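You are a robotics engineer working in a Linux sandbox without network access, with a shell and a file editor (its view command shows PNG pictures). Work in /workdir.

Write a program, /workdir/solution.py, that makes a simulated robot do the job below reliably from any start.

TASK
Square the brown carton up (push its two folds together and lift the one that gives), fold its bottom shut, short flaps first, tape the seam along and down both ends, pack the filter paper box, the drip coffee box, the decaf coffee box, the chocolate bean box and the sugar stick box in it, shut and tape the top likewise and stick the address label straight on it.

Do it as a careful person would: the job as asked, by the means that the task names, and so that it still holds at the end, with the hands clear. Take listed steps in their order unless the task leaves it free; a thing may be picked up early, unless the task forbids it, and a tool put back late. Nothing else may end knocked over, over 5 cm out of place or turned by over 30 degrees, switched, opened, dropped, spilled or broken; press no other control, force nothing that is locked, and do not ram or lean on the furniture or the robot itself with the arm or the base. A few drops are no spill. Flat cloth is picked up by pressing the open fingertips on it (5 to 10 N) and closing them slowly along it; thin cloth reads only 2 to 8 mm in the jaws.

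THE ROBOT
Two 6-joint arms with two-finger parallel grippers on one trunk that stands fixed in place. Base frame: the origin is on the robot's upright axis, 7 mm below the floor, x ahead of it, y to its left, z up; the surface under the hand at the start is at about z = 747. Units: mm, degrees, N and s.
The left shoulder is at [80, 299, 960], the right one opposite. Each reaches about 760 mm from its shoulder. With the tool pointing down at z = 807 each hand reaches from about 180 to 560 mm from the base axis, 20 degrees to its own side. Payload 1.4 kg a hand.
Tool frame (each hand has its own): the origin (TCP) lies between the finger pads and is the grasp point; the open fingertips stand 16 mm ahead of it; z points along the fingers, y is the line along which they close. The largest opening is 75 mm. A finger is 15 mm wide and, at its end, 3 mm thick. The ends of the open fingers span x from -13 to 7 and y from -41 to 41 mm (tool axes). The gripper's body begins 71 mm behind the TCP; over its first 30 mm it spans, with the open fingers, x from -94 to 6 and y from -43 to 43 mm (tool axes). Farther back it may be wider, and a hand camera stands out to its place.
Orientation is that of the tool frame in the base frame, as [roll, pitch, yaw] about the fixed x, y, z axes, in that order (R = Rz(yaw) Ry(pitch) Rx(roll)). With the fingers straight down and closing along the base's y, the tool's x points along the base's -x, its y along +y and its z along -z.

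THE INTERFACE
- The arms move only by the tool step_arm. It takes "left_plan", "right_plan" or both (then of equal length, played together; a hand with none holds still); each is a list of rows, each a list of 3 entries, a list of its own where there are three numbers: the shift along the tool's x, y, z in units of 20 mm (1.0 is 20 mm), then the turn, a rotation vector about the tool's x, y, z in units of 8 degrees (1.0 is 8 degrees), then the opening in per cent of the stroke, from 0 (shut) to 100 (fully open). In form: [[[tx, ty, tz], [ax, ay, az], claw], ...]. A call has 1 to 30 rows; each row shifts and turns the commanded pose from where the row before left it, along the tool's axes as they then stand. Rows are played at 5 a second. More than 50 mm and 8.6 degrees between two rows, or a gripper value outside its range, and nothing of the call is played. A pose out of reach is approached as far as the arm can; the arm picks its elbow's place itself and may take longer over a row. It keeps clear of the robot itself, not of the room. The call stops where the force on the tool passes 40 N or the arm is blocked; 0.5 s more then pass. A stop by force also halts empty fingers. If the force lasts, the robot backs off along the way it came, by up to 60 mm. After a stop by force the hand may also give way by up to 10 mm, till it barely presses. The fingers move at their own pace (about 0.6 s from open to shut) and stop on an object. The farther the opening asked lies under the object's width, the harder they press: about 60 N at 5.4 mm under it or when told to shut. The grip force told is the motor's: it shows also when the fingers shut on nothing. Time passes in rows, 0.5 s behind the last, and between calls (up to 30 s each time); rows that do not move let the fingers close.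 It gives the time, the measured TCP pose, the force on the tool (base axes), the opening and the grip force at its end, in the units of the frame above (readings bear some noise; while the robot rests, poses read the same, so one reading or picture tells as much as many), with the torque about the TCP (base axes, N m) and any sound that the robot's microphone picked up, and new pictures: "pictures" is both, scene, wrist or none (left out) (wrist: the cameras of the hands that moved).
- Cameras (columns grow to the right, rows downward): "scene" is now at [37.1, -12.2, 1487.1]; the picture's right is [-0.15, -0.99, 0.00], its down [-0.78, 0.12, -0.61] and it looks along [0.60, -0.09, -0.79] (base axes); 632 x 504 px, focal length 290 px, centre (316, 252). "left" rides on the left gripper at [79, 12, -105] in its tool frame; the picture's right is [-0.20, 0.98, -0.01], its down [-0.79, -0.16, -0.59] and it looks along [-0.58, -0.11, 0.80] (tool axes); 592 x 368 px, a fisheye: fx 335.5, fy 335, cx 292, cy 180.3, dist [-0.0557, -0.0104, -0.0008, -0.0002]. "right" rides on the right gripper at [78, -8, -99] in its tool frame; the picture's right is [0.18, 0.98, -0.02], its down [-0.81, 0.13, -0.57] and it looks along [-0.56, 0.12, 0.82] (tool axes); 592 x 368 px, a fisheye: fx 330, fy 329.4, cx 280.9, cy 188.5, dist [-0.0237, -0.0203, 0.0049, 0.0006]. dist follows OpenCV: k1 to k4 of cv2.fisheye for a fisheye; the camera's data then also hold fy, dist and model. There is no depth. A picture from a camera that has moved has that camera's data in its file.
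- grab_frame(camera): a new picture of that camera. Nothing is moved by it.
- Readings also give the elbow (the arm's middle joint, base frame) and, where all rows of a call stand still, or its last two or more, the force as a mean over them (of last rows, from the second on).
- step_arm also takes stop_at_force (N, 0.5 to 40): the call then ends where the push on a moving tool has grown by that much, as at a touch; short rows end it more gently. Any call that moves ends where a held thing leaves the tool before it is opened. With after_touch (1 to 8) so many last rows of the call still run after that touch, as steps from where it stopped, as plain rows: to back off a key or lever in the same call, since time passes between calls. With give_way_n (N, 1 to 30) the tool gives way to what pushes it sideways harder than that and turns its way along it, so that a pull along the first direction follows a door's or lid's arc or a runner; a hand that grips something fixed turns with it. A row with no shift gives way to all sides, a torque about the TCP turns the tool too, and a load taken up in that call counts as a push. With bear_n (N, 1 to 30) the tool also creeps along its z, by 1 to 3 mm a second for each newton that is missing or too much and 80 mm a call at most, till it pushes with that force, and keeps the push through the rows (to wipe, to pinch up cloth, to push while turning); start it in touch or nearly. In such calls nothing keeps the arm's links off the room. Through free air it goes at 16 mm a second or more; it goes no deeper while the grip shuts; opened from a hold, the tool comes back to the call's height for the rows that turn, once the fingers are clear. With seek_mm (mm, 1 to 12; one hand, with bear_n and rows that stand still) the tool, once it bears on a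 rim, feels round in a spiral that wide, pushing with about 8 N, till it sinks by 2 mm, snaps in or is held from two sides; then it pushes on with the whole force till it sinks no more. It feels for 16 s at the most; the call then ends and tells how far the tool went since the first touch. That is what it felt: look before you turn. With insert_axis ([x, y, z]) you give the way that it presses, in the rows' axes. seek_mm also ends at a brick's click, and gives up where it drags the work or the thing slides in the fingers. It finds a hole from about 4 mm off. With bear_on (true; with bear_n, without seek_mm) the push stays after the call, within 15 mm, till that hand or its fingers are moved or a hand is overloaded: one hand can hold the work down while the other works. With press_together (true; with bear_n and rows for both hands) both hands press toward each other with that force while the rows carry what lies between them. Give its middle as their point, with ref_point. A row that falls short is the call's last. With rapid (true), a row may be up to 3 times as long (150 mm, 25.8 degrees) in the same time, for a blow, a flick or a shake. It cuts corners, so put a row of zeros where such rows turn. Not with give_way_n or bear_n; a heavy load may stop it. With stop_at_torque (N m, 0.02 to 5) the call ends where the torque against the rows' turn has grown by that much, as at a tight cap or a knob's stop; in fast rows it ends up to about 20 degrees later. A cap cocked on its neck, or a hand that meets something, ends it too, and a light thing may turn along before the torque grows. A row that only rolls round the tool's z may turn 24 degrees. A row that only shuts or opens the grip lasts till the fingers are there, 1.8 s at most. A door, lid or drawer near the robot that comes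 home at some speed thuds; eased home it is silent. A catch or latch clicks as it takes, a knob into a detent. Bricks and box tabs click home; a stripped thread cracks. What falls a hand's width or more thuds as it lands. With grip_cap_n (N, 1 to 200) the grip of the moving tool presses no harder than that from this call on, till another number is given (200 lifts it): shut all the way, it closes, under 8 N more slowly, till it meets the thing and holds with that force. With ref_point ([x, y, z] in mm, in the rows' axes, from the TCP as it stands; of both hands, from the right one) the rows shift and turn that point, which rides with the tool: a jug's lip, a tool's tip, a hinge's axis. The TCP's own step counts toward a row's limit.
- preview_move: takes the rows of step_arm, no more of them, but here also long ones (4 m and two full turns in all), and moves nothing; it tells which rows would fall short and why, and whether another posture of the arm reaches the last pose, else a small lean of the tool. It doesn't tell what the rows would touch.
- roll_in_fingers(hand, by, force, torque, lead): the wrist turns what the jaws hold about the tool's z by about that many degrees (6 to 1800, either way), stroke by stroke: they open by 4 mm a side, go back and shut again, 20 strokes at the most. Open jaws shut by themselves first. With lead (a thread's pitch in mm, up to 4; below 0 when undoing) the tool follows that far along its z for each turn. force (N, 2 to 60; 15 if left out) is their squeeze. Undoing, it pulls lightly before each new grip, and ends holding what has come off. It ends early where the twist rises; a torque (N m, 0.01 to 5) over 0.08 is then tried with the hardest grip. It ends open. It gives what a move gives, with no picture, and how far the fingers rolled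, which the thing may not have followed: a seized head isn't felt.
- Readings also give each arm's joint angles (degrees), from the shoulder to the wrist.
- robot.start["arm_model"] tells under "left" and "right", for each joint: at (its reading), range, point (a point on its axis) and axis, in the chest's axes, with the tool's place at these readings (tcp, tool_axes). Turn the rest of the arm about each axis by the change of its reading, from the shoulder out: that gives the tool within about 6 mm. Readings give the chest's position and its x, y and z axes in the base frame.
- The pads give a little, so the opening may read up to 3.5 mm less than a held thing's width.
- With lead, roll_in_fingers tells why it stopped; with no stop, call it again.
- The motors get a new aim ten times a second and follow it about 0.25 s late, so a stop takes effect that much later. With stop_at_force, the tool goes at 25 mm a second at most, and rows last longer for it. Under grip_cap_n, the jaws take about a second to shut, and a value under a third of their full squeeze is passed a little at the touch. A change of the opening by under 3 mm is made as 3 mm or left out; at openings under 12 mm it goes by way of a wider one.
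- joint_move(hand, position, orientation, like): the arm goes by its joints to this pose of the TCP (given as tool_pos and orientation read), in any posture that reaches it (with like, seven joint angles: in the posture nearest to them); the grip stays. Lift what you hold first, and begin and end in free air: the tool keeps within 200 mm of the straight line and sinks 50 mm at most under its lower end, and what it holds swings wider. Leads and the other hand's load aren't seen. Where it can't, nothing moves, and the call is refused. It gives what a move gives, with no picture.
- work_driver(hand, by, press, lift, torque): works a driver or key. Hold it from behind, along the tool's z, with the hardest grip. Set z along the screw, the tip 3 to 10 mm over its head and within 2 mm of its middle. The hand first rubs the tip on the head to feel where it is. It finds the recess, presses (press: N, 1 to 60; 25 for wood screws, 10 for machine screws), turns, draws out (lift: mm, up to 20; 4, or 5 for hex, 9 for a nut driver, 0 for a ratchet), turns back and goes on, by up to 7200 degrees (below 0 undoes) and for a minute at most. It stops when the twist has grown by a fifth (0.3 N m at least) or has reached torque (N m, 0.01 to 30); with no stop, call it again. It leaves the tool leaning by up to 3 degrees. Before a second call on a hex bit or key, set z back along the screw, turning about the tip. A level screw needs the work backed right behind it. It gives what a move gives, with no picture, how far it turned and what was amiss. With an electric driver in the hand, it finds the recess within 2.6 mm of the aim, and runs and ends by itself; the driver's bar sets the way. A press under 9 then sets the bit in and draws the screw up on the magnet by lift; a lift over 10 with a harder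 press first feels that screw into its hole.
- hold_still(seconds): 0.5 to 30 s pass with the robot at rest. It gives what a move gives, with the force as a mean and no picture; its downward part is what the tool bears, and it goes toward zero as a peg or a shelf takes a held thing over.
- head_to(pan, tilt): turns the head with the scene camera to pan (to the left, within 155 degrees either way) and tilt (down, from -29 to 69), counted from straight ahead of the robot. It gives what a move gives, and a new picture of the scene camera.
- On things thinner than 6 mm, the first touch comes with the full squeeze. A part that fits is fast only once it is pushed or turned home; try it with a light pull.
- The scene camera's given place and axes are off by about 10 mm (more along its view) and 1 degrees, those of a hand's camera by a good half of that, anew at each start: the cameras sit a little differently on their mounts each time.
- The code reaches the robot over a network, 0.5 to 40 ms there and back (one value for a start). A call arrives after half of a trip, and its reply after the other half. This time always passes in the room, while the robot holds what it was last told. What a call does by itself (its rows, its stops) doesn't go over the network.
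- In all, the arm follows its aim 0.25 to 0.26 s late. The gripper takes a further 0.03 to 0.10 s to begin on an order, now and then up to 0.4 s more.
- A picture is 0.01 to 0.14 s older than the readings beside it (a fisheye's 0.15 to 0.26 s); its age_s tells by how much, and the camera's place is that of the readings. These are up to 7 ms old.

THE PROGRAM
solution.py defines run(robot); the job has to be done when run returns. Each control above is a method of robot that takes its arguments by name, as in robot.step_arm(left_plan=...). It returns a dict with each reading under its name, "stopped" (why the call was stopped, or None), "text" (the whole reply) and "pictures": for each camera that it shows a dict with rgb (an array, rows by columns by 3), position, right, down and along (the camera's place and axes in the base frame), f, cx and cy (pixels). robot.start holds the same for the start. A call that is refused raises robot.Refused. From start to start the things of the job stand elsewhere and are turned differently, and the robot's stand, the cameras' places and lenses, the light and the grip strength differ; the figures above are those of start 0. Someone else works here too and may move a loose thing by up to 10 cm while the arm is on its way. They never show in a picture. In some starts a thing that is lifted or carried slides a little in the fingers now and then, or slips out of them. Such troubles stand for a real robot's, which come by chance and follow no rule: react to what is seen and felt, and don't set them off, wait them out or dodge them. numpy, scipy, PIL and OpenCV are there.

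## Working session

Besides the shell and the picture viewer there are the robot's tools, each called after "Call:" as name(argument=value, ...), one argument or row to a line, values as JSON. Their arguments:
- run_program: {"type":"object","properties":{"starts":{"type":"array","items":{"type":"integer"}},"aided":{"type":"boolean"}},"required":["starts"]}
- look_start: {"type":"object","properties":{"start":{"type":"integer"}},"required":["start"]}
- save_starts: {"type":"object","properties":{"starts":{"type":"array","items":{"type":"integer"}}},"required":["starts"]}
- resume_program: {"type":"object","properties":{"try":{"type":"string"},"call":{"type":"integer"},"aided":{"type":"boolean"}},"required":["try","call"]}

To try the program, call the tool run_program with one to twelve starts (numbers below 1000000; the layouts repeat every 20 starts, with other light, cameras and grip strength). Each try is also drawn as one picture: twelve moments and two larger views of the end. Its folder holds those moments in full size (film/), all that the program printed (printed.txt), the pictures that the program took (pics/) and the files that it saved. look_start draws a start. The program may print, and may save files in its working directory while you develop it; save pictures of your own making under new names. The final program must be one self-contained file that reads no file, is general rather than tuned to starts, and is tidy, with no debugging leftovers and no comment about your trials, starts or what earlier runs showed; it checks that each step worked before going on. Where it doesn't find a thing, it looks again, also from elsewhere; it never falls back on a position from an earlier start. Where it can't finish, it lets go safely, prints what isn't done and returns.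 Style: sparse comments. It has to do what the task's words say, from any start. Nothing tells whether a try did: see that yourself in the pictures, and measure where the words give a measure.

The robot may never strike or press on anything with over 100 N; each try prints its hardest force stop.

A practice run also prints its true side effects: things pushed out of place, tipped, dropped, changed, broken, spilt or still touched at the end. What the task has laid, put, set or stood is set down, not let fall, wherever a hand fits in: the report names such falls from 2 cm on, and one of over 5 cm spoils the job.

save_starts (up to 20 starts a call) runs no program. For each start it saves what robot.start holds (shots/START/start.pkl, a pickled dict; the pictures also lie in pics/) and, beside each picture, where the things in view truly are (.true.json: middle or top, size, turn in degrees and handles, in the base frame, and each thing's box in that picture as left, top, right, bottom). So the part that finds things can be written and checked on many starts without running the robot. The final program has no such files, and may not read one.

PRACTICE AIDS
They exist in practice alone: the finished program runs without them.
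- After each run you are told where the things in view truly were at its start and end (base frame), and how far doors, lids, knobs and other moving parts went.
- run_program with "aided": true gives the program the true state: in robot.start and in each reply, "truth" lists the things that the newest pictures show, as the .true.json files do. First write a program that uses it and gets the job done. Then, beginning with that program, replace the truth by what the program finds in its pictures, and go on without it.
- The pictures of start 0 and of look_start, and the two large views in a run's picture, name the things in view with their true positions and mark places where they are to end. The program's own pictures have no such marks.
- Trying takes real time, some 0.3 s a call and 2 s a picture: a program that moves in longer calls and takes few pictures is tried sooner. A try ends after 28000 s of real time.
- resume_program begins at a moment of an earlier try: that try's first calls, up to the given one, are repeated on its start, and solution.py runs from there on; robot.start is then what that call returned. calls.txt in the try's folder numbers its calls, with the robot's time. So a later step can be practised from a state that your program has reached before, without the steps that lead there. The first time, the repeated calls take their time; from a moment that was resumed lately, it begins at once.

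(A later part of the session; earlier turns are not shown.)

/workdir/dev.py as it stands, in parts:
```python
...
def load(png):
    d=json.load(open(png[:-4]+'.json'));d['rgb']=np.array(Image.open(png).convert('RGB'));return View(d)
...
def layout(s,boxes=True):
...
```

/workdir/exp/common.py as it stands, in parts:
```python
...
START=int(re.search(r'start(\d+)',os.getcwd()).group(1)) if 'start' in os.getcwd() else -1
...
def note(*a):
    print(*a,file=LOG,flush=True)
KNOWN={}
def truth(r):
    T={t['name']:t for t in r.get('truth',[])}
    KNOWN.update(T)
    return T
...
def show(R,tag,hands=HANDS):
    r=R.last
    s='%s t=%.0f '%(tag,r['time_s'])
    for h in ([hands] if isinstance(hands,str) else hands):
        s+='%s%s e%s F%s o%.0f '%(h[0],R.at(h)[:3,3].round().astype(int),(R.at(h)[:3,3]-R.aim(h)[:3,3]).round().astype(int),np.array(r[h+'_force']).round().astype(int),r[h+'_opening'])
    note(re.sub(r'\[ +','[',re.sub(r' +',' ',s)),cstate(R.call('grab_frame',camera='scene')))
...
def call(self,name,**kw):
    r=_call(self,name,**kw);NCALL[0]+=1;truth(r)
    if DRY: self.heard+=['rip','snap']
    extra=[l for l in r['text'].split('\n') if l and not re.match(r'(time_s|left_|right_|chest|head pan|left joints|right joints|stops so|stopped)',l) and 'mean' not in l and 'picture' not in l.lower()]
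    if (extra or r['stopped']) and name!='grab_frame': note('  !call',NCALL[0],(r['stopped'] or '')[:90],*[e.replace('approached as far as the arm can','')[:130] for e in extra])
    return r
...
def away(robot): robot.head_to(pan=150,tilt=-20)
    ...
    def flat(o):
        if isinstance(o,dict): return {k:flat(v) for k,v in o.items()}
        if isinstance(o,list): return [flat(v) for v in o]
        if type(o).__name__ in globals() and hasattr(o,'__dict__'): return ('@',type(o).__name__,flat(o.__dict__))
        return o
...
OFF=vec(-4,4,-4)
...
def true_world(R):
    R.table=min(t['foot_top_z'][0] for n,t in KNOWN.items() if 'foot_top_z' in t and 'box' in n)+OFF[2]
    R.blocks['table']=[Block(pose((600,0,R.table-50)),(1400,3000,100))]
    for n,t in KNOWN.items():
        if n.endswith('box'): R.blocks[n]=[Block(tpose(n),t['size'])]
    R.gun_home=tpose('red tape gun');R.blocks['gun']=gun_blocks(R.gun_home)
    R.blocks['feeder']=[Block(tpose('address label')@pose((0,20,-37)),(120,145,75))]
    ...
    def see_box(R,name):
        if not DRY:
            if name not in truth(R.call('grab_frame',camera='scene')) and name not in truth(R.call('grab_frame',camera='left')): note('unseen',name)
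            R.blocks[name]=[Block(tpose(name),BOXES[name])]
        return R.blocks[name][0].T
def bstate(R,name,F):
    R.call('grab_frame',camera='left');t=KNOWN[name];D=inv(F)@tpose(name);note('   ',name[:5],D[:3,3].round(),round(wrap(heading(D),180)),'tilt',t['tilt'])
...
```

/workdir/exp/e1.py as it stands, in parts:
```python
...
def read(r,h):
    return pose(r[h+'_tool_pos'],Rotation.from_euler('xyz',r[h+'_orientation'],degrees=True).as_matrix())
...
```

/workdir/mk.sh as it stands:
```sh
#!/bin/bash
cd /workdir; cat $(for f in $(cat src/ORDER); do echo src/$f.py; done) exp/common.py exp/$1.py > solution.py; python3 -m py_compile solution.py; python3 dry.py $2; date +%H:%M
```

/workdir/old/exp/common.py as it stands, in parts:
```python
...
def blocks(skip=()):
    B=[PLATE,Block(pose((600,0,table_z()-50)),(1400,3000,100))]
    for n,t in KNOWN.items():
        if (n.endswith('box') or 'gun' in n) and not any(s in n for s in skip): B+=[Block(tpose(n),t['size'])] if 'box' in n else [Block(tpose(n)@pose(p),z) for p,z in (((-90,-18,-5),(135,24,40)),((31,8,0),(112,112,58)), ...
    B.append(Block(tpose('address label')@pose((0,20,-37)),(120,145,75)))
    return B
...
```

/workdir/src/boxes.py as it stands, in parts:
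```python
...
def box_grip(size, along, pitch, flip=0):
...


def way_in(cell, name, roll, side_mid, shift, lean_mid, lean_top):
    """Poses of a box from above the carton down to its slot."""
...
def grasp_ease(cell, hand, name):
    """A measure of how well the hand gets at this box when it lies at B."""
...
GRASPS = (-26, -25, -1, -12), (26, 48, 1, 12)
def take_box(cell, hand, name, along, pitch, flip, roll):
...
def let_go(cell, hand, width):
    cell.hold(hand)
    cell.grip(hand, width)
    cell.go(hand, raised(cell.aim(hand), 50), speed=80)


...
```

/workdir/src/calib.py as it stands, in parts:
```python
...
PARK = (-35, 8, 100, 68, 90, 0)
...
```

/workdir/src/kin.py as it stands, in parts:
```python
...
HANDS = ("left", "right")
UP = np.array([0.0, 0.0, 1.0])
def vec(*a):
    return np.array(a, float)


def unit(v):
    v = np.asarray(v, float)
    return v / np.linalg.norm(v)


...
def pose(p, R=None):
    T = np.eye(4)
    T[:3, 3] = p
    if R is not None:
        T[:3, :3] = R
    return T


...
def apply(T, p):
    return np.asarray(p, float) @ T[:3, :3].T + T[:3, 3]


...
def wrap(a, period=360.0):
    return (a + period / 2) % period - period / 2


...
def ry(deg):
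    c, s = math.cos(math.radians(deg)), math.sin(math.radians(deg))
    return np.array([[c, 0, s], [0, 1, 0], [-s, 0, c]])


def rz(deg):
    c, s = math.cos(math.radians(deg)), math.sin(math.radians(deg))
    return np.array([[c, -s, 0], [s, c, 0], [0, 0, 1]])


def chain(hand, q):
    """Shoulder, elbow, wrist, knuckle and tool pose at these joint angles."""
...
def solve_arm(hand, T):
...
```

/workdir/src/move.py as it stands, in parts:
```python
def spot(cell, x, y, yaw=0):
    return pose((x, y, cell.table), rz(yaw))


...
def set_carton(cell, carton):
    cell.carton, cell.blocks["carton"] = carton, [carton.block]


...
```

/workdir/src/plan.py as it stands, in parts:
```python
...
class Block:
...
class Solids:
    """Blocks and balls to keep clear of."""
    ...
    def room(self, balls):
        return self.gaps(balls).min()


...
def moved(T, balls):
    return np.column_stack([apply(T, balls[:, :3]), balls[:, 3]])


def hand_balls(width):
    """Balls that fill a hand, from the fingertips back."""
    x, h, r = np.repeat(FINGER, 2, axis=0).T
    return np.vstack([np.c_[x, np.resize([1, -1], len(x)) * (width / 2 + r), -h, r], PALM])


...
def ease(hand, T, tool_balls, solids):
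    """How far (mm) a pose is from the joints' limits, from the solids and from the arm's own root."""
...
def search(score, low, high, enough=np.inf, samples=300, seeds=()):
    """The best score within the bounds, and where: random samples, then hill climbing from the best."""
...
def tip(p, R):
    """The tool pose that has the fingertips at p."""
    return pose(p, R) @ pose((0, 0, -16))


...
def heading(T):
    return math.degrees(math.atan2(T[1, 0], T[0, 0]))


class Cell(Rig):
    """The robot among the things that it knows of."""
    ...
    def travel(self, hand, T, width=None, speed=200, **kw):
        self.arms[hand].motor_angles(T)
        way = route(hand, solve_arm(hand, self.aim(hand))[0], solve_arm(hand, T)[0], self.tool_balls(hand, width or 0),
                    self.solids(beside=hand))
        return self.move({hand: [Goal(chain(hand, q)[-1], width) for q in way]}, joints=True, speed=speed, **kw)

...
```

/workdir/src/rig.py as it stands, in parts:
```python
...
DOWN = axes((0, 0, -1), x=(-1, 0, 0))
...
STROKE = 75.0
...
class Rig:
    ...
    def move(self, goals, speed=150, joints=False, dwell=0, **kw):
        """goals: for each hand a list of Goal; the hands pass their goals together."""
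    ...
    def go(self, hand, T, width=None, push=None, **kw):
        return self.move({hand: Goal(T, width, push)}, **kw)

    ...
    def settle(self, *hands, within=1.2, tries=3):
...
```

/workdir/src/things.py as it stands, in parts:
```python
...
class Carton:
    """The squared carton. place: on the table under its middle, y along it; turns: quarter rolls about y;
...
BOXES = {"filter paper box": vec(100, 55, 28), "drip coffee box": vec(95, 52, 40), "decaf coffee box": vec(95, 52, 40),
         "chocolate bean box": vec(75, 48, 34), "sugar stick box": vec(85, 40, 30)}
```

```bash
cd /workdir && cat src/boxes.py exp/common.py dev.py dry.py exp/e38.py
```

```text
# Across, along and above the table, in the carton: two side by side at its right end, one at its left, two on top.
SLOTS = dict(zip(BOXES, ((33, -54, 7), (-31, -55, 7), (0, 50, 7), (-22, -52, 47), (0, 42, 47))))
BOX_GRIP_FORCE, BOX_WEIGHT = 12, 0.7


def box_grip(size, along, pitch, flip=0):
    return pose((0, 0, 0), rz(180 * (flip > 0))) @ pose((along, 0, max(21 - size[2] / 2, size[2] / 2 - 13)), ry(-pitch) @ DOWN)


def way_in(cell, name, roll, side_mid, shift, lean_mid, lean_top):
    """Poses of a box from above the carton down to its slot."""
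    (x, y, z), size = SLOTS[name], BOXES[name]
    z += size[2] / 2 + size[1] / 2 * abs(math.sin(math.radians(roll)))
    top = HIGH + FLAP + 28 + size[2] / 2
    marks, keys = (z + 15, (z + top) / 2, top), np.transpose([(x, y, roll), (side_mid, y + shift, lean_mid), (0, y + shift, lean_top)])
    steps = [[np.interp(h, marks, key) for key in keys] + [h] for h in np.r_[np.linspace(top, z + 15, 7), z]]
    return [cell.carton.place @ pose((x, y, h), ry(-lean) @ rz(-90)) for x, y, lean, h in steps]


def packing_plan(cell, name, reach=lambda along, pitch: np.inf):
    size, balls = BOXES[name], hand_balls(BOXES[name][1] + 4)
    packed = [Block(cell.carton.place @ pose(vec(*SLOTS[n]) + BOXES[n][2] / 2 * UP, rz(90)), BOXES[n]) for n in cell.packed]
    solids, shaft = Solids(cell.carton.shaft() + packed + cell.blocks["table"]), Solids(cell.carton.shaft())
    corners = Block(np.eye(4), size).balls(200)

    def score(v):
        value, grip = reach(*v[:2]), box_grip(size, *v[:2])
        for B, slack in zip(way_in(cell, name, *v[2:])[::-1], (6, 6, 4, 2, 0, 0, 0, 0)):
            if value > -40:
                value = min(value, ease("left", B @ grip, balls, solids) + slack, shaft.room(moved(B, corners)) + slack)
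        return value - abs(v[2]) / 8

    x = SLOTS[name][0]
    seeds = [(along, pitch, x / 3, x / 3, 0, 0, 10) for along, pitch in ((10, 42), (25, -14))]
    value, v = search(score, (-26, -25, -16, -30, -15, -15, -15), (26, 48, 16, 30, 15, 15, 30), 14, 100, seeds)
    return value, v[:2], way_in(cell, name, *v[2:]), v


def canted(B, roll):
    """A box tipped on one long edge, as it is held when the hand leans to the side."""
    return B @ pose((0, 0, 30 * abs(math.sin(math.radians(roll)))), rx(roll))


def grasp_ease(cell, hand, name):
    """A measure of how well the hand gets at this box when it lies at B."""
    size, solids = BOXES[name], cell.solids(name, "table")
    balls = hand_balls(size[1] + 18)

    def measure(B, along, pitch, flip, roll):
        T = canted(B, roll) @ box_grip(size, along, pitch, flip)
        value = ease(hand, T, balls, solids)
        return (value if value < -100 else min(value, ease(hand, raised(T, 50), balls, solids))) - abs(roll) / 4

    return measure


GRASPS = (-26, -25, -1, -12), (26, 48, 1, 12)


def take_box(cell, hand, name, along, pitch, flip, roll):
    size = BOXES[name]
    grip = box_grip(size, along, pitch, flip)
    T = canted(cell.blocks[name][0].T, roll) @ grip
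    cell.travel(hand, raised(T, 50), size[1] + 20)
    cell.settle(hand)
    cell.go(hand, T, speed=50)
    cell.dry_width = size[1]
    cell.grip(hand, 0, grip_cap_n=BOX_GRIP_FORCE)
    show(cell, 'grip', hand)
    if abs(cell.opening(hand) - size[1]) > 5:
        let_go(cell, hand, size[1] + 20)
        raise Trouble("the %s hand missed the %s" % (hand, name))
    del cell.blocks[name]
    cell.hold(hand, Block(inv(grip), size).balls(), BOX_WEIGHT, inv(grip)[:3, 3])
    cell.go(hand, raised(T, 50), speed=60)
    show(cell, 'lift', hand); bstate(cell, name, cell.at(hand) @ inv(grip))
    return grip


def let_go(cell, hand, width):
    cell.hold(hand)
    cell.grip(hand, width)
    cell.go(hand, raised(cell.aim(hand), 50), speed=80)


def shift_box(cell, name, hands, fit):
    """Sets a box down elsewhere, at the place B where fit(B) is best."""
    B, plans = cell.blocks[name][0].T, []

    def place(v):
        return raised(spot(cell, *v[5:]), BOXES[name][2] / 2)

    for hand in hands:
        measure = grasp_ease(cell, hand, name)

        def score(v):
            value = measure(B, *v[:4])
            return value if value < -100 else min(value + 6, measure(place(v), *v[:3], v[4]), fit(place(v)))

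        first = search(lambda v: measure(B, *v), *GRASPS, 15, 80)[1]
        seeds = [np.r_[first, 0, x, y, yaw] for x in (280, 360, 440) for y in (280, 360, 440) for yaw in range(-180, 180, 45)]
        plans.append(search(score, GRASPS[0] + (-8, 200, -100, -200), GRASPS[1] + (8, 660, 600, 200), 14, 100, seeds) + (hand,))
    value, v, hand = max(plans, key=lambda plan: plan[0])
    note('shift', name, hand, round(value), v.round())
    if value < 3:
        return False
    grip = take_box(cell, hand, name, *v[:4])
    T = canted(place(v), v[4]) @ grip
    cell.travel(hand, raised(T, 50), speed=150)
    cell.go(hand, T, speed=40, dwell=1)
    let_go(cell, hand, BOXES[name][1] + 18)
    cell.blocks[name] = [Block(place(v), BOXES[name])]
    bstate(cell, name, place(v))
    return True


def drag_box(cell, hand, name, goal, R):
    B, top = cell.blocks[name][0].T, BOXES[name][2] / 2
    grip = inv(B) @ tip(apply(B, (0, 0, top + 4)), R)
    cell.travel(hand, raised(B @ grip, 25), 36)
    cell.settle(hand)
    way = [blend(B, goal, s) @ grip for s in np.linspace(0, 1, 6)]
    pull = 1.5 * unit(goal[:3, 3] - B[:3, 3])
    cell.move({hand: [way[0]] + [Goal(T, push=pull - 5 * UP) for T in way]}, speed=40, dwell=1)
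    show(cell, 'drag', hand)
    cell.move({hand: [way[-1], raised(way[-1], 30)]}, speed=40)
    cell.blocks[name] = [Block(goal, BOXES[name])]
    bstate(cell, name, goal)


def pack_box(cell, name):
    best, grasp, way, _ = packing_plan(cell, name)
    for attempt in range(3):
        B, measure = see_box(cell, name), grasp_ease(cell, "left", name)

        def options(B):
            return [(measure(B, *grasp, flip, roll), flip, roll) for flip in (-1, 1) for roll in (0, -9, 9)]

        value, flip, roll = max(options(B))
        note('pack', name, round(best), grasp, round(value))
        if value > 3:
            break
        shift_box(cell, name, ["left"], lambda B: min(measure(B, *grasp, 0, 0), cell.solids(name, "table").room(Block(B, BOXES[name]).balls())))
    take_box(cell, "left", name, *grasp, flip, roll)
    grip = box_grip(BOXES[name], *grasp)
    cell.travel("left", way[0] @ grip, speed=150)
    cell.settle("left")
    cell.move({"left": [B @ grip for B in way[1:]]}, speed=50, dwell=1)
    show(cell, 'in', 'left')
    cell.hold("left")
    cell.grip("left", BOXES[name][1] + 7)
    cell.move({"left": [B @ grip for B in way[-2::-1]]}, speed=70)
    cell.packed.append(name)
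    see_carton(cell)
    bstate(cell, name, cell.carton.place)

import os, sys, json, pickle, re, traceback
np.set_printoptions(precision=1,suppress=True,linewidth=200)
START=int(re.search(r'start(\d+)',os.getcwd()).group(1)) if 'start' in os.getcwd() else -1
DRY='DRY' in os.environ
LOG=open('log.txt','w')
def note(*a):
    print(*a,file=LOG,flush=True)
KNOWN={}
def truth(r):
    T={t['name']:t for t in r.get('truth',[])}
    KNOWN.update(T)
    return T
def cstate(r):
    T=truth(r);s=''
    if 'brown carton' in T: c=T['brown carton'];s+='C%s y%g t%g '%(np.array(c['centre']).astype(int),c['yaw'],c['tilt'])
    for n,t in sorted(T.items()):
        if 'now' in t and abs(t['now'])>2.5 and 'carton' in n and not n.endswith('t wall'): s+=''.join(w[0] for w in n.split()[2:])+'=%.0f '%t['now']
    return s
def show(R,tag,hands=HANDS):
    r=R.last
    s='%s t=%.0f '%(tag,r['time_s'])
    for h in ([hands] if isinstance(hands,str) else hands):
        s+='%s%s e%s F%s o%.0f '%(h[0],R.at(h)[:3,3].round().astype(int),(R.at(h)[:3,3]-R.aim(h)[:3,3]).round().astype(int),np.array(r[h+'_force']).round().astype(int),r[h+'_opening'])
    note(re.sub(r'\[ +','[',re.sub(r' +',' ',s)),cstate(R.call('grab_frame',camera='scene')))
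_call=Rig.call
NCALL=[0]
def call(self,name,**kw):
    r=_call(self,name,**kw);NCALL[0]+=1;truth(r)
    if DRY: self.heard+=['rip','snap']
    extra=[l for l in r['text'].split('\n') if l and not re.match(r'(time_s|left_|right_|chest|head pan|left joints|right joints|stops so|stopped)',l) and 'mean' not in l and 'picture' not in l.lower()]
    if (extra or r['stopped']) and name!='grab_frame': note('  !call',NCALL[0],(r['stopped'] or '')[:90],*[e.replace('approached as far as the arm can','')[:130] for e in extra])
    return r
Rig.call=call
def away(robot): robot.head_to(pan=150,tilt=-20)
def checkpoint(R,name,**extra):
    os.makedirs('/workdir/ck',exist_ok=True)
    import __main__
    d={k:v for k,v in R.__dict__.items() if k not in('robot','last')}
    def flat(o):
        if isinstance(o,dict): return {k:flat(v) for k,v in o.items()}
        if isinstance(o,list): return [flat(v) for v in o]
        if type(o).__name__ in globals() and hasattr(o,'__dict__'): return ('@',type(o).__name__,flat(o.__dict__))
        return o
    pickle.dump(dict(cell=flat(d),known=KNOWN,n=NCALL[0],start=START,extra=extra),open('/workdir/ck/%s%s.pkl'%(name,'_dry'*DRY),'wb'))
    note('CK',name,os.path.basename(os.getcwd()),'call',NCALL[0])
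def resumed(robot,name):
    global START
    d=pickle.load(open('/workdir/ck/%s.pkl'%name,'rb'))
    def back(o):
        if isinstance(o,dict): return {k:back(v) for k,v in o.items()}
        if isinstance(o,list): return [back(v) for v in o]
        if isinstance(o,tuple) and len(o)==3 and isinstance(o[0],str) and o[0]=='@':
            c=globals()[o[1]];x=c.__new__(c);x.__dict__.update(back(o[2]));return x
        return o
    R=Cell.__new__(Cell);R.robot=robot;R.last=robot.start;R.heard=[]
    KNOWN.update(d['known']);NCALL[0]=d['n'];START=d['start']
    if 'cell' in d: R.__dict__.update(back(d['cell']))
    else:
        R.head=d['head'];R.arms={h:back(('@','Arm',d['arms'][h])) for h in HANDS};R.held={h:NOTHING for h in HANDS};R.blocks={'trunk':TRUNK};true_world(R)
    if DRY:
        for h in HANDS: robot.put(h,R.arms[h].sent[:3,3],Rotation.from_matrix(R.arms[h].sent[:3,:3]));robot.r[h+'_opening']=R.arms[h].width
        R.last=dict(robot.r)
    return R,d['extra']
OFF=vec(-4,4,-4)
def tpose(n):
    t=KNOWN[n];return pose(np.array(t['centre'])+OFF,rz(t['yaw']))
def true_world(R):
    R.table=min(t['foot_top_z'][0] for n,t in KNOWN.items() if 'foot_top_z' in t and 'box' in n)+OFF[2]
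    R.blocks['table']=[Block(pose((600,0,R.table-50)),(1400,3000,100))]
    for n,t in KNOWN.items():
        if n.endswith('box'): R.blocks[n]=[Block(tpose(n),t['size'])]
    R.gun_home=tpose('red tape gun');R.blocks['gun']=gun_blocks(R.gun_home)
    R.blocks['feeder']=[Block(tpose('address label')@pose((0,20,-37)),(120,145,75))]
if 'find_gun' not in globals():
    def find_gun(R): R.look('scene');return tpose('red tape gun') if not DRY else R.gun_home
if 'see_held_gun' not in globals():
    def see_held_gun(R,h): R.look('scene');return R.at(h)@inv(R.gun_grip)
def true_carton(R):
    T=truth(R.call('grab_frame',camera='scene'));c=lambda n:np.array(T['brown carton'+n]['centre'])+OFF
    if DRY: return
    yaw=wrap(T['brown carton']['yaw']+90,180)
    p=(c('')+c(' back wall'))/2 if 'brown carton back wall' in T else c('')-rz(yaw)@ry(90*R.carton.turns+90)@vec(77,3,0)
    P=spot(R,p[0],p[1],yaw);D=inv(R.carton.place)@P
    note('carton',p[:2],yaw,'off',D[:2,3],round(heading(D)),'tilt',T['brown carton']['tilt']);set_carton(R,R.carton.at(P))
if 'see_carton' not in globals(): see_carton=true_carton
if 'see_box' not in globals():
    def see_box(R,name):
        if not DRY:
            if name not in truth(R.call('grab_frame',camera='scene')) and name not in truth(R.call('grab_frame',camera='left')): note('unseen',name)
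            R.blocks[name]=[Block(tpose(name),BOXES[name])]
        return R.blocks[name][0].T
def bstate(R,name,F):
    R.call('grab_frame',camera='left');t=KNOWN[name];D=inv(F)@tpose(name);note('   ',name[:5],D[:3,3].round(),round(wrap(heading(D),180)),'tilt',t['tilt'])
if DRY:
    Rig.at=lambda s,h:s.aim(h)
    Rig.joints=lambda s,h:s.arms[h].q
    Rig.opening=lambda s,h:s.arms[h].width or getattr(s,'dry_width',22)
import sys,pickle,json,glob,os
for f in open('/workdir/src/ORDER').read().split():
    exec(open(f'/workdir/src/{f}.py').read())
from PIL import Image
np.set_printoptions(precision=2,suppress=True,linewidth=200)
def load(png):
    d=json.load(open(png[:-4]+'.json'));d['rgb']=np.array(Image.open(png).convert('RGB'));return View(d)
def tile(ims,cols,out='/workdir/v/a.png'):
    h=max(i.shape[0] for i in ims);w=max(i.shape[1] for i in ims)
    cols=min(cols,len(ims))
    W=np.zeros((h*((len(ims)+cols-1)//cols),w*cols,3),np.uint8)
    for k,i in enumerate(ims):
        if i.ndim==2:i=np.dstack([i]*3)
        W[(k//cols)*h:(k//cols)*h+i.shape[0],(k%cols)*w:(k%cols)*w+i.shape[1]]=i
    Image.fromarray(W).save(out)

def note(*a): print(*a)
class FakeRobot:
    def __init__(s,n): s.start=pickle.load(open(f'/workdir/shots/{n}/start.pkl','rb'))
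def load_views(f):
    out=[]
    for d in pickle.load(open(f,'rb')):
        v=View.__new__(View);v.__dict__.update(d);out.append(v)
    return out
def true_things(s):
    return {t['name']:t for c in ('scene','left','right') for t in json.load(open(f'/workdir/shots/{s}/pics/000_{c}.true.json'))['things']}

def ortho(v,F,xr,yr,z,s=3,grid=20):
    X,Y=np.meshgrid(np.arange(xr[0],xr[1],1/s),np.arange(yr[1],yr[0],-1/s))
    P=apply(F,np.dstack([X,Y,np.full_like(X,z)]))
    uv=v.project(P).astype(np.float32)
    im=cv2.remap(v.rgb,uv[...,0],uv[...,1],cv2.INTER_CUBIC)
    im=(255*(im/255.)**0.7).astype(np.uint8)
    if grid:
        for x in range(-(-xr[0]//grid)*grid,xr[1],grid):
            cv2.putText(im,str(x),(int((x-xr[0])*s)-10,10),0,0.35,(255,255,0))
            for y in range(-(-yr[0]//grid)*grid,yr[1],grid):
                cv2.circle(im,(int((x-xr[0])*s),int((yr[1]-y)*s)),1,(0,255,0),-1)
                cv2.putText(im,str(y),(0,int((yr[1]-y)*s)+4),0,0.35,(255,255,0))
    return im
def layout(s,boxes=True):
    K=json.load(open(f'/workdir/cal/{s}_truth.json'))
    if isinstance(K,list): K={t['name']:t for t in K}
    K={**true_things(s),**K}
    tp=lambda n:pose(K[n]['centre'],rz(K[n]['yaw']))
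    c=Cell.__new__(Cell);c.table=min(t['foot_top_z'][0] for n,t in K.items() if n.endswith('box'))
    c.blocks={'trunk':TRUNK,'table':[Block(pose((600,0,c.table-50)),(1400,3000,100))]}
    for n,t in K.items():
        if n.endswith('box') and boxes: c.blocks[n]=[Block(tp(n),t['size'])]
    c.gun_home=tp('red tape gun');c.blocks['gun']=gun_blocks(c.gun_home)
    c.blocks['feeder']=[Block(tp('address label')@pose((0,20,-37)),(120,145,75))]
    k=K['brown carton inside'];c.flat=pose((*k['top'][:2],c.table),rz(k['yaw']+90))@pose((44.5,0,0))
    if boxes: c.blocks['carton']=[Block(c.flat@pose((0,-75,6)),(253,372,12))]
    c.K=K;return c
def from_ck(name):
    os.environ['DRY']='1';d=os.getcwd();os.chdir('/tmp/dry_start0');exec(open('/workdir/exp/common.py').read().replace("LOG=open('log.txt','w')","LOG=sys.stdout"),globals());os.chdir(d)
    class F(FakeRobot):
        r={}
        def put(s,*a):pass
    return resumed(F(0),name)[0]
def why(c,h,T,balls,skip=()):
    q,m=solve_arm(h,T);B=arm_balls(h,q,balls);W=arm_balls(h,q,balls,True)
    g={n:Solids(bl).gaps(B) for n,bl in c.blocks.items() if n not in skip}
    n=min(g,key=lambda n:g[n].min());i=g[n].argmin()
    print(q.round(),round(m),n,round(g[n].min()),i,(B[i]-(0,0,c.table,0)).round(),T[:3,2].round(2),'self',round(Solids([],W[-6:]).room(W[:len(balls)])))
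import sys,os,pickle,json,runpy,traceback,numpy as np
from scipy.spatial.transform import Rotation as Ro
n=int(sys.argv[1]) if len(sys.argv)>1 else 0
os.makedirs(f'/tmp/dry_start{n}',exist_ok=True);os.chdir(f'/tmp/dry_start{n}');os.environ['DRY']='1'
class Dry:
    class Refused(Exception): pass
    def __init__(s):
        s.start=pickle.load(open(f'/workdir/shots/{n%20}/start.pkl','rb'));s.start['stopped']=None
        s.r=dict(s.start,text='');s.dry=True
    def put(s,h,p,R): s.r[h+'_tool_pos']=p;s.r[h+'_orientation']=R.as_euler('xyz',degrees=True)
    def step_arm(s,**kw):
        for h in ('left','right'):
            if h+'_plan' in kw:
                p=np.array(s.r[h+'_tool_pos'],float);R=Ro.from_euler('xyz',s.r[h+'_orientation'],degrees=True)
                for t,a,w in kw[h+'_plan']:
                    p=p+R.apply(np.array(t)*20);R=R*Ro.from_rotvec(np.array(a)*8,degrees=True)
                s.put(h,p,R);s.r[h+'_opening']=w*0.75;k=len(kw[h+'_plan'])
        s.r['time_s']+=0.5+k/5
        return dict(s.r)
    def __getattr__(s,name): return lambda **kw: dict(s.r)
try: runpy.run_path('/workdir/solution.py')['run'](Dry());print('dry ok')
except Exception: print(''.join(traceback.format_exc().splitlines(True)[-9:])[-1200:])
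os.system('grep -v -e "t=" -e "^(" log.txt | tail -12 | cut -c1-200; tail -1 log.txt | cut -c1-60')
def run(robot):
    R,x=resumed(robot,'h5');R.rest();true_carton(R);R.packed=[]
    if DRY: R.blocks['drip coffee box']=[Block(tpose('drip coffee box'),BOXES['drip coffee box'])]
    for n in BOXES: see_box(R,n)
    stand_carton(R,spot(R,415,60,0));true_carton(R)
    checkpoint(R,'p0')
    B=see_box(R,'decaf coffee box')
    drag_box(R,'left','decaf coffee box',pose(B[:3,3]+(-80,40,0),B[:3,:3]@rz(-35)),ry(-50)@DOWN)
    for n in BOXES: pack_box(R,n)
    checkpoint(R,'p1')
    away(robot)
```

```bash
cd /workdir && cat old/exp/common.py | sed -n 1,400p | grep -n "def " ; sed -n '/def square_up/,/^def [a-z_]*(/p' old/exp/common.py; sed -n '/def carton_frame/,/^def [a-z_]*(/p' old/exp/common.py;  sed -n '/def calibrated/,/^def [a-z_]*(/p' old/exp/common.py; echo ---; cat old/exp/e18.py; echo ---; cat old/exp/e21.py; ls runs | tail -5; du -sh runs; df -h . | tail -1
```

```text
6:def note(*a):
9:def truth(r):
13:def cstate(r):
19:def show(R,tag,hands=HANDS):
25:def save_views(views,name):
27:def calibrated(robot):
42:def preload():
46:def tip(p,Q): return pose(p,Q)@pose((0,0,-16))
47:def park(R,*hands):
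50:def tpose(n):
52:def table_z(): return json.load(open(f'/workdir/shots/{START%20}/pics/000_scene.true.json')) and min(t['foot_top_z'][0] for n,t in KNOWN.items() if 'foot_top_z' in t and 'box' in n)+DZ
53:def blocks(skip=()):
59:def travel(R,h,T,obs,width=None,held=None,speed=200,**kw):
66:def home(R,h,obs,**kw): travel(R,h,chain(h,vec(*PARK))[-1],obs,**kw)
67:def shoot(R,h,cam,target,obs):
79:def gun_at(roller,seam,lean): return pose(roller,rz(seam)@ry(90-lean)@rx(90))@pose(-ROLLER)
80:def gshow(R,H,tag):
84:def gungoal(H,roller,seam,lean,push=None,speed=None): return Goal(gun_at(roller,seam,lean)@H,push=push,at=apply(inv(H),ROLLER),speed=speed)
85:def take_gun(R,th=35,gx=-50):
95:def call(self,name,**kw):
101:def carton_frame():
105:def away(robot): robot.head_to(pan=150,tilt=-20)
106:def checkpoint(R,name,**extra):
111:def resumed(robot,name):
121:def true_carton(R):
127:def hug_turn(R,K,goal,ends,F=6,width=50):
131:    def at(i,gap=0,f=0,**kw): return {h:Goal(g[1][i]@pose((0,0,-gap)),width,-f*g[3]*path[i][:3,0],at=g[2],**kw) for h,g in G.items()}
132:    def do(*S,**kw): R.move({h:[s[h] for s in S] for h in HANDS},**kw)
139:def square_up(R,C):
147:    def both(a,F,beta=None):
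153:    def do(*G,**kw): R.move({'left':[g[0] for g in G],'right':[g[1] for g in G]},**kw)
160:def flapnow(R,end,names): return [truth(R.last).get('brown carton %s %s flap'%(h,end),{}).get('now') for h in names]
161:def short_goal(F,h,a,f=0,r=55):
165:def long_goal(F,h,a,f=0,r=55):
169:def near_goal(F,a,f=0,r=58):
172:def far_goal(F,a,f=0,r=58):
175:def hold_goal(F,y,z,width,f=0,x=0): return Goal(F@tip((x,y,z),axes(rx(-50)@vec(0,0,-1),x=(0,1,0))),width,push=vec(0,0,-f))
176:def names(R): note([n for n in truth(R.last) if 'carton' not in n and 'box' not in n])
177:def attach(robot,name,n,hands=HANDS):
181:def endgoal(F,h,y,z,width,tilt,push=(0,0,0),x=0):
184:def gstate(R,h,H,tag):
def square_up(R,C):
    z0=C[2,3]
    RL=rx(-35)@ry(-10)@DOWN
    L=lambda y,z: C@tip((0,y,z),RL)
    Rr=lambda y,z,t=-18,p=-15: C@tip((0,y,z),rx(t)@ry(p)@DOWN)
    travel(R,'left',L(125,50),blocks(),0);travel(R,'right',Rr(-275,70),blocks(),0)
    R.move({'left':[L(125,1),Goal(L(125,1),push=(0,0,-3))],'right':[Rr(-275,0),Goal(Rr(-275,0),push=(0,0,-3))]},speed=60,dwell=2)
    zl,zr=[apply(R.at(h),(0,0,16))[2]-z0 for h in HANDS];note(zl,zr)
    def both(a,F,beta=None):
        y=-114-150*math.cos(math.radians(a));z=150*math.sin(math.radians(a))
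        d=C[:3,:3]@unit((0,112-y,-z))*F
        if beta: d=C[:3,:3]@rx(-beta)[:,1]*F
        sh=np.interp(a,(30,90),(0,-105));y+=sh
        return Goal(L(112+sh,zl+np.interp(a,(20,45),(0,3))),push=-d*(1,1,0)),Goal(Rr(y,zr+1+z,np.interp(a,(20,90),(-18,-35)),np.interp(a,(30,135),(-15,-25))),push=d)
    def do(*G,**kw): R.move({'left':[g[0] for g in G],'right':[g[1] for g in G]},**kw)
    do(both(0,0),both(0,7),both(10,9),both(10,26),speed=30,dwell=2,pictures='scene');show(R,'open')
    do(*[both(a,F) for a,F in ((15,22),(22,19),(30,15),(45,10),(60,7),(75,5),(90,4))],speed=40,pictures='scene');show(R,'90')
    R.move({'right':both(95,7,72)[1]},dwell=2)
    R.move({'left':[Goal(L(10,zl+3)),Goal(L(120,80))]},speed=60)
    R.move({'right':[both(a,F,75)[1] for a,F in ((110,6),(120,5),(130,4.5),(136,4))]},speed=40,dwell=5,pictures='scene');show(R,'over','right')
    R.move({'right':[both(a,F,75)[1] for a,F in ((125,2),(110,1),(100,0))]+[pose((0,-30,50))@both(100,0)[1].T]},speed=40,pictures='scene');show(R,'off','right')
def flapnow(R,end,names): return [truth(R.last).get('brown carton %s %s flap'%(h,end),{}).get('now') for h in names]
def carton_frame():
    c=KNOWN['brown carton inside']
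    return pose((c['top'][0],c['top'][1],table_z()),rz(c['yaw']+90))@pose((44.5,0,0))

def away(robot): robot.head_to(pan=150,tilt=-20)
def calibrated(robot):
    R=Rig(robot);truth(robot.start)
    f='/workdir/cal/%d.pkl'%START
    if os.path.exists(f):
        d=pickle.load(open(f,'rb'));R.head=d['head']
        for h in HANDS: R.arms[h].zero,R.arms[h].mount=d[h]
        for h in HANDS: R.go(h, chain(h, vec(*PARK))[-1], STROKE, joints=True, speed=200)
        truth(R.call('head_to',pan=0,tilt=56))
    else:
        views=survey(R);truth(R.last)
        save_views(views,'/workdir/cal/%d_views.pkl'%START)
        t=time.time();fit_calibration(R,views);note('cpu',time.time()-t)
        pickle.dump({'head':R.head,**{h:(R.arms[h].zero,R.arms[h].mount) for h in HANDS}},open(f,'wb'))
    truth(R.call('grab_frame',camera='scene'))
    return R
def preload():
---
def run(robot):
    R,x=resumed(robot,'fl1');z0=table_z()
    F=pose((432,2,z0+177),rz(-1))
    def at(h,a,f=0,r=55):
        s=side(h);tilt=np.interp(a,(0,110,170),(55,35,12))
        p=vec(0,s*111,-2)+rx(s*a)@vec(0,s*6,r)
        return Goal(F@tip(p,ry(-12)@axes(rx(-s*tilt)@vec(0,0,-1),x=(0,s,0))),push=f*F[:3,:3]@rx(s*a)@vec(0,-s,0))
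    def do(*A,**kw): R.move({h:[at(h,*a) for a in A] for h in HANDS},pictures='scene',**kw)
    for a in (90,120,140,160,170):
        B={h:arm_balls(h,solve_arm(h,at(h,a).T)[0],hand_balls(0)) for h in HANDS};note(a,round(room(B['left'],[Balls(B['right'])])),[round(solve_arm(h,at(h,a).T)[1]) for h in HANDS])
    do((50,0),(70,3),(90,4),speed=60,dwell=2);show(R,'90')
    for a in (110,125,140,155,170): do((a,5),speed=40,dwell=2);show(R,str(a))
    do((150,3),(120,1),(90,0),(50,0),speed=60,dwell=2);show(R,'back')
    checkpoint(R,'fl2')
    away(robot)
---
def near_goal(F,a,f=0,r=58):
    p=vec(-76,0,2)+ry(a)@vec(-3,0,r)
    return Goal(F@tip(p,ry(-np.interp(a,(0,90),(65,60)))@DOWN),60,push=f*F[:3,:3]@ry(a)@vec(1,0,0))
def far_goal(F,a,f=0,r=58):
    p=vec(76,0,2)+ry(-a)@vec(5,-5,r)
    return Goal(F@tip(p,ry(np.interp(a,(0,90),(-8,15)))@axes(rx(-50)@vec(0,0,-1),x=(0,1,0))),0,push=f*F[:3,:3]@ry(-a)@vec(-1,0,0))
def run(robot):
    R,x=resumed(robot,'fl2');z0=table_z()
    F=pose((430,-1,z0+177),rz(-1))
    body=Block(F@pose((0,0,-50)),(WIDE,LONG,254))
    fn={'left':far_goal,'right':near_goal}
    def do(*A,**kw): R.move({h:[fn[h](F,*a) for a in A] for h in HANDS},pictures='scene',**kw)
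    for a in (-20,0,45,90):
        B={h:arm_balls(h,solve_arm(h,fn[h](F,a).T)[0],hand_balls(fn[h](F,a).width)) for h in HANDS};note(a,round(room(B['left'],[Balls(B['right'])])),[round(solve_arm(h,fn[h](F,a).T)[1]) for h in HANDS],round(room(B['right'],[PLATE])))
    R.move({h:short_goal(F,h,-25) for h in HANDS})
    for h in HANDS: travel(R,h,fn[h](F,-20).T,blocks()+[body],fn[h](F,0).width)
    for a in ((0,0),(10,3),(25,5),(45,5),(70,5),(90,5)): do(a,speed=40,dwell=2);show(R,str(a))
    do((92,6),dwell=25);show(R,'held')
    do((70,2),(45,),(20,),speed=60,dwell=2);show(R,'back')
    for h in HANDS: home(R,h,blocks()+[body])
    R.call('grab_frame',camera='scene')
    checkpoint(R,'fl3')
    away(robot)
054_start0
055_start0
056_start0
057_start0
058_start0
959M	runs
/dev/vda        252G  3.1G   79G   4% /
```

View /workdir/start0/pics/000_scene.png

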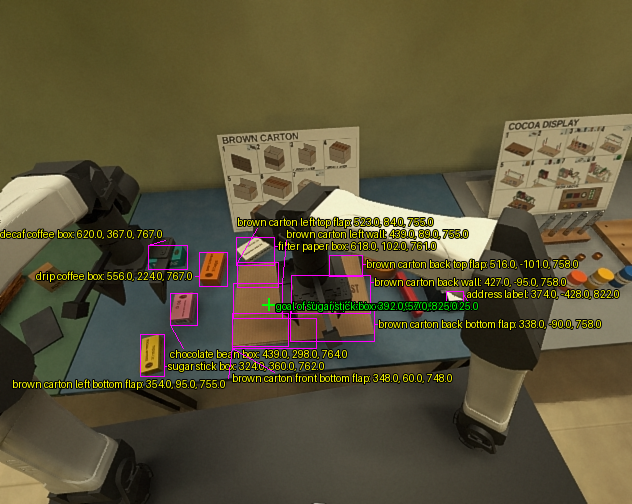

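```bash
cd /workdir && cat >> exp/common.py <<'EOF'
def calibrated(robot):
    R=Cell(robot);truth(robot.start);R.packed=[]
    d=pickle.load(open('/workdir/cal/%d.pkl'%START,'rb'));R.head=d['head']
    for h in HANDS: R.arms[h].zero,R.arms[h].mount=d[h]
    for h in HANDS: R.go(h, chain(h, vec(*PARK))[-1], STROKE, joints=True, speed=200)
    K=json.load(open('/workdir/cal/%d_truth.json'%(START%20)))
    KNOWN.update({t['name']:t for t in K} if isinstance(K,list) else K)
    R.call('head_to',pan=0,tilt=56);true_world(R)
    k=KNOWN['brown carton inside'];R.flat=pose((*(k['top'][:2]+OFF[:2]),R.table),rz(k['yaw']+90))@pose((44.5,0,0))
    R.blocks['carton']=[Block(R.flat@pose((0,-75,6)),(253,372,12))]
    return R
EOF
cat > /tmp/a.py <<'EOF'
exec(open('/workdir/dev.py').read())
c=layout(0,False);set_carton(c,Carton(spot(c,440,70,0),3));c.packed=[]
def plan(name,pen):
    cell=c
    size, balls = BOXES[name], hand_balls(BOXES[name][1] + 4)
    packed = [Block(cell.carton.place @ pose(vec(*SLOTS[n]) + BOXES[n][2] / 2 * UP, rz(90)), BOXES[n]) for n in cell.packed]
    solids, shaft = Solids(cell.carton.shaft() + packed + cell.blocks["table"]), Solids(cell.carton.shaft())
    corners = Block(np.eye(4), size).balls(200)
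    def score(v):
        value, grip = 99, box_grip(size, *v[:2])
        for B, slack in zip(way_in(cell, name, *v[2:])[::-1], (6, 6, 4, 2, 0, 0, 0, 0)):
            if value > -40:
                value = min(value, ease("left", B @ grip, balls, solids) + slack, shaft.room(moved(B, corners)) + slack)
        return value - abs(v[2]) / 8
    x = SLOTS[name][0]
    seeds = [(np.clip(along,-pen,pen), pitch, x / 3, x / 3, 0, 0, 10) for along, pitch in ((10, 42), (25, -14),(0,20))]
    return search(score, (-pen, -25, -16, -30, -15, -15, -15), (pen, 48, 16, 30, 15, 15, 30), 30, 100, seeds)
N=list(BOXES)
for name,slots,packed in ((N[0],[(33,-54,7),(33,-45,7),(33,-35,7)],[]),(N[3],[(0,57,7),(0,50,7),(0,45,7),(0,35,7)],[])):
    for sl in slots:
        SLOTS[name]=sl;c.packed=packed
        for pen in (5,14,26):
            val,v=plan(name,pen);print(name[:5],sl,pen,round(val,1),v.round())
EOF
python3 /tmp/a.py; python3 - <<'EOF'
exec(open('/workdir/dev.py').read())
for s in range(20):
    c=layout(s)
    for n in BOXES:
        B=c.blocks[n][0].T;m=grasp_ease(c,'left',n)
        val,v=search(lambda v:m(B,*v),*GRASPS,15,80)
        if val<3:
            d=B[:2,3]-(60,300);print(s,n[:5],B[:2,3].round(),'r',round(np.hypot(*d)),'rel yaw',round(wrap(heading(B)-math.degrees(math.atan2(d[1],d[0])),180)),round(val))
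EOF
```

```text
filte (33, -54, 7) 5 5.7 [ 2. 32. 14.  9.  2. -1. 20.]
filte (33, -54, 7) 14 7.4 [13. 40. 16.  7.  4.  4. 28.]
filte (33, -54, 7) 26 7.4 [ 14.  40.  16. -10.   5. -15.  16.]
filte (33, -45, 7) 5 6.8 [ 5. 31. 14.  2. -6. -3. 12.]
filte (33, -45, 7) 14 7.9 [ 14.  37.  16. -17.  -4.  -9.   5.]
filte (33, -45, 7) 26 8.0 [13. 36. 16.  5. -4. 12. 29.]
filte (33, -35, 7) 5 4.9 [ 3. 22. 12. 11. -5.  2. 29.]
filte (33, -35, 7) 14 5.1 [10. 26. 12. 17. -3. 11.  0.]
filte (33, -35, 7) 26 8.8 [-26.   1.  15.   3.   7.   4.  19.]
choco (0, 57, 7) 5 -6.6 [  5. -19.   3.  -1.  -0.   6.  13.]
choco (0, 57, 7) 14 -6.1 [ 14. -15.   3. -10.   1.  -3.  15.]
choco (0, 57, 7) 26 -2.8 [ 26. -12.  14.  -8.   7.   1.  15.]
choco (0, 50, 7) 5 -6.3 [  5. -16.   3.   8.   2.  -2.  11.]
choco (0, 50, 7) 14 -4.6 [ 14. -13.   8.   2.  -7.  12.  30.]
choco (0, 50, 7) 26 -1.0 [26. -9.  8. 28. 12.  1. 27.]
choco (0, 45, 7) 5 -5.7 [  5. -14.   7.   2.  13.  -5.  16.]
choco (0, 45, 7) 14 -2.7 [ 14. -12.  15. -20.   8. -10.  24.]
choco (0, 45, 7) 26 1.2 [26. -8. 10. 13.  0. -3. 24.]
choco (0, 35, 7) 5 -3.0 [  3. -12.  16.  -4.  14.  -2.  30.]
choco (0, 35, 7) 14 0.6 [ 13.  -9.  16. -13.  -9.  -0.  30.]
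choco (0, 35, 7) 26 4.1 [ 26.  -4.   6. -14.   5.   3.  21.]
3 filte [716. 393.] r 663 rel yaw 57 -105
5 filte [717. 216.] r 662 rel yaw 76 -133
5 choco [672.  30.] r 669 rel yaw 83 -143
7 sugar [717. 562.] r 707 rel yaw -28 -103
8 filte [658.  33.] r 655 rel yaw -77 -130
8 decaf [719. 417.] r 669 rel yaw -59 -111
8 choco [692. 243.] r 635 rel yaw -68 -107
15 drip  [732. 356.] r 674 rel yaw -84 -147
15 choco [644. 258.] r 586 rel yaw -84 -103
16 drip  [695.  86.] r 670 rel yaw -63 -117
```

```bash
cd /workdir && cat > exp/e39.py <<'EOF'
def run(robot):
    global BOX_GRIP_FORCE
    R=calibrated(robot)
    if START in (0,1):
        for n,F in zip(BOXES,(18,24,30,40,60)[::1-2*START]):
            B=see_box(R,n);m=grasp_ease(R,'left',n);al=BOXES[n][0]/2-14
            val,v=search(lambda v:m(B,-al,*v,0),(-10,-1),(40,1),15,40)
            if val<3: note('skip',n);continue
            BOX_GRIP_FORCE=F;note(n,F,v)
            g=take_box(R,'left',n,-al,*v,0)
            R.go('left',B@g,speed=40);let_go(R,'left',72);R.blocks[n]=[Block(B,BOXES[n])]
    else:
        n={5:'filter paper box',15:'drip coffee box',8:'chocolate bean box'}[START]
        B=see_box(R,n);top=apply(B,(0,0,BOXES[n][2]/2));d=unit((top-(60,300,0))*(1,1,0));az=math.degrees(math.atan2(d[1],d[0]))
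        for tilt in range(30,70,3):
            Q=rz(az)@ry(-tilt)@DOWN
            if solve_arm('left',tip(top+8*d+25*UP,Q))[1]>4: break
        note(n,tilt,top.round())
        T=lambda s,z=0:tip(top+(8-s)*d+z*UP,Q)@pose((-7,0,0))
        R.travel('left',T(0,25),30);R.settle('left');show(R,'above','left')
        R.go('left',T(0),speed=30,dwell=1);show(R,'on','left')
        R.go('left',T(0),push=-7*UP,dwell=1);show(R,'press','left');bstate(R,n,B)
        for s in (15,30,50,80):
            R.go('left',T(s),push=-7*UP,speed=30,dwell=1);show(R,str(s),'left');bstate(R,n,B)
        R.move({'left':[T(80),T(80,40)]})
    away(robot)
EOF
./mk.sh e39 5; python3 dry.py 15;  python3 dry.py 1
```

```text
filter paper box 45 [713. 220. 761.]
    filte [0. 0. 0.] 0 tilt 0
    filte [0. 0. 0.] 0 tilt 0
    filte [0. 0. 0.] 0 tilt 0
    filte [0. 0. 0.] 0 tilt 0
    filte [0. 0. 0.] 0 tilt 0
    filte [0. 0. 0.] 0 tilt 0
dry ok
03:54
drip coffee box 48 [728. 360. 777.]
    drip  [0. 0. 0.] 0 tilt 0
    drip  [0. 0. 0.] 0 tilt 0
    drip  [0. 0. 0.] 0 tilt 0
    drip  [0. 0. 0.] 0 tilt 0
    drip  [0. 0. 0.] 0 tilt 0
    drip  [0. 0. 0.] 0 tilt 0
dry ok
filter paper box 60 [31.5  0.8]
    filte [ -0.   0. -50.] 0 tilt 0
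skip drip coffee box
decaf coffee box 30 [-2.7  0.8]
    decaf [  0.   0. -50.] 0 tilt 0
chocolate bean box 24 [-8.6 -0.8]
    choco [ -0.   0. -50.] 0 tilt 0
skip sugar stick box
skip sugar stick box
dry ok
```

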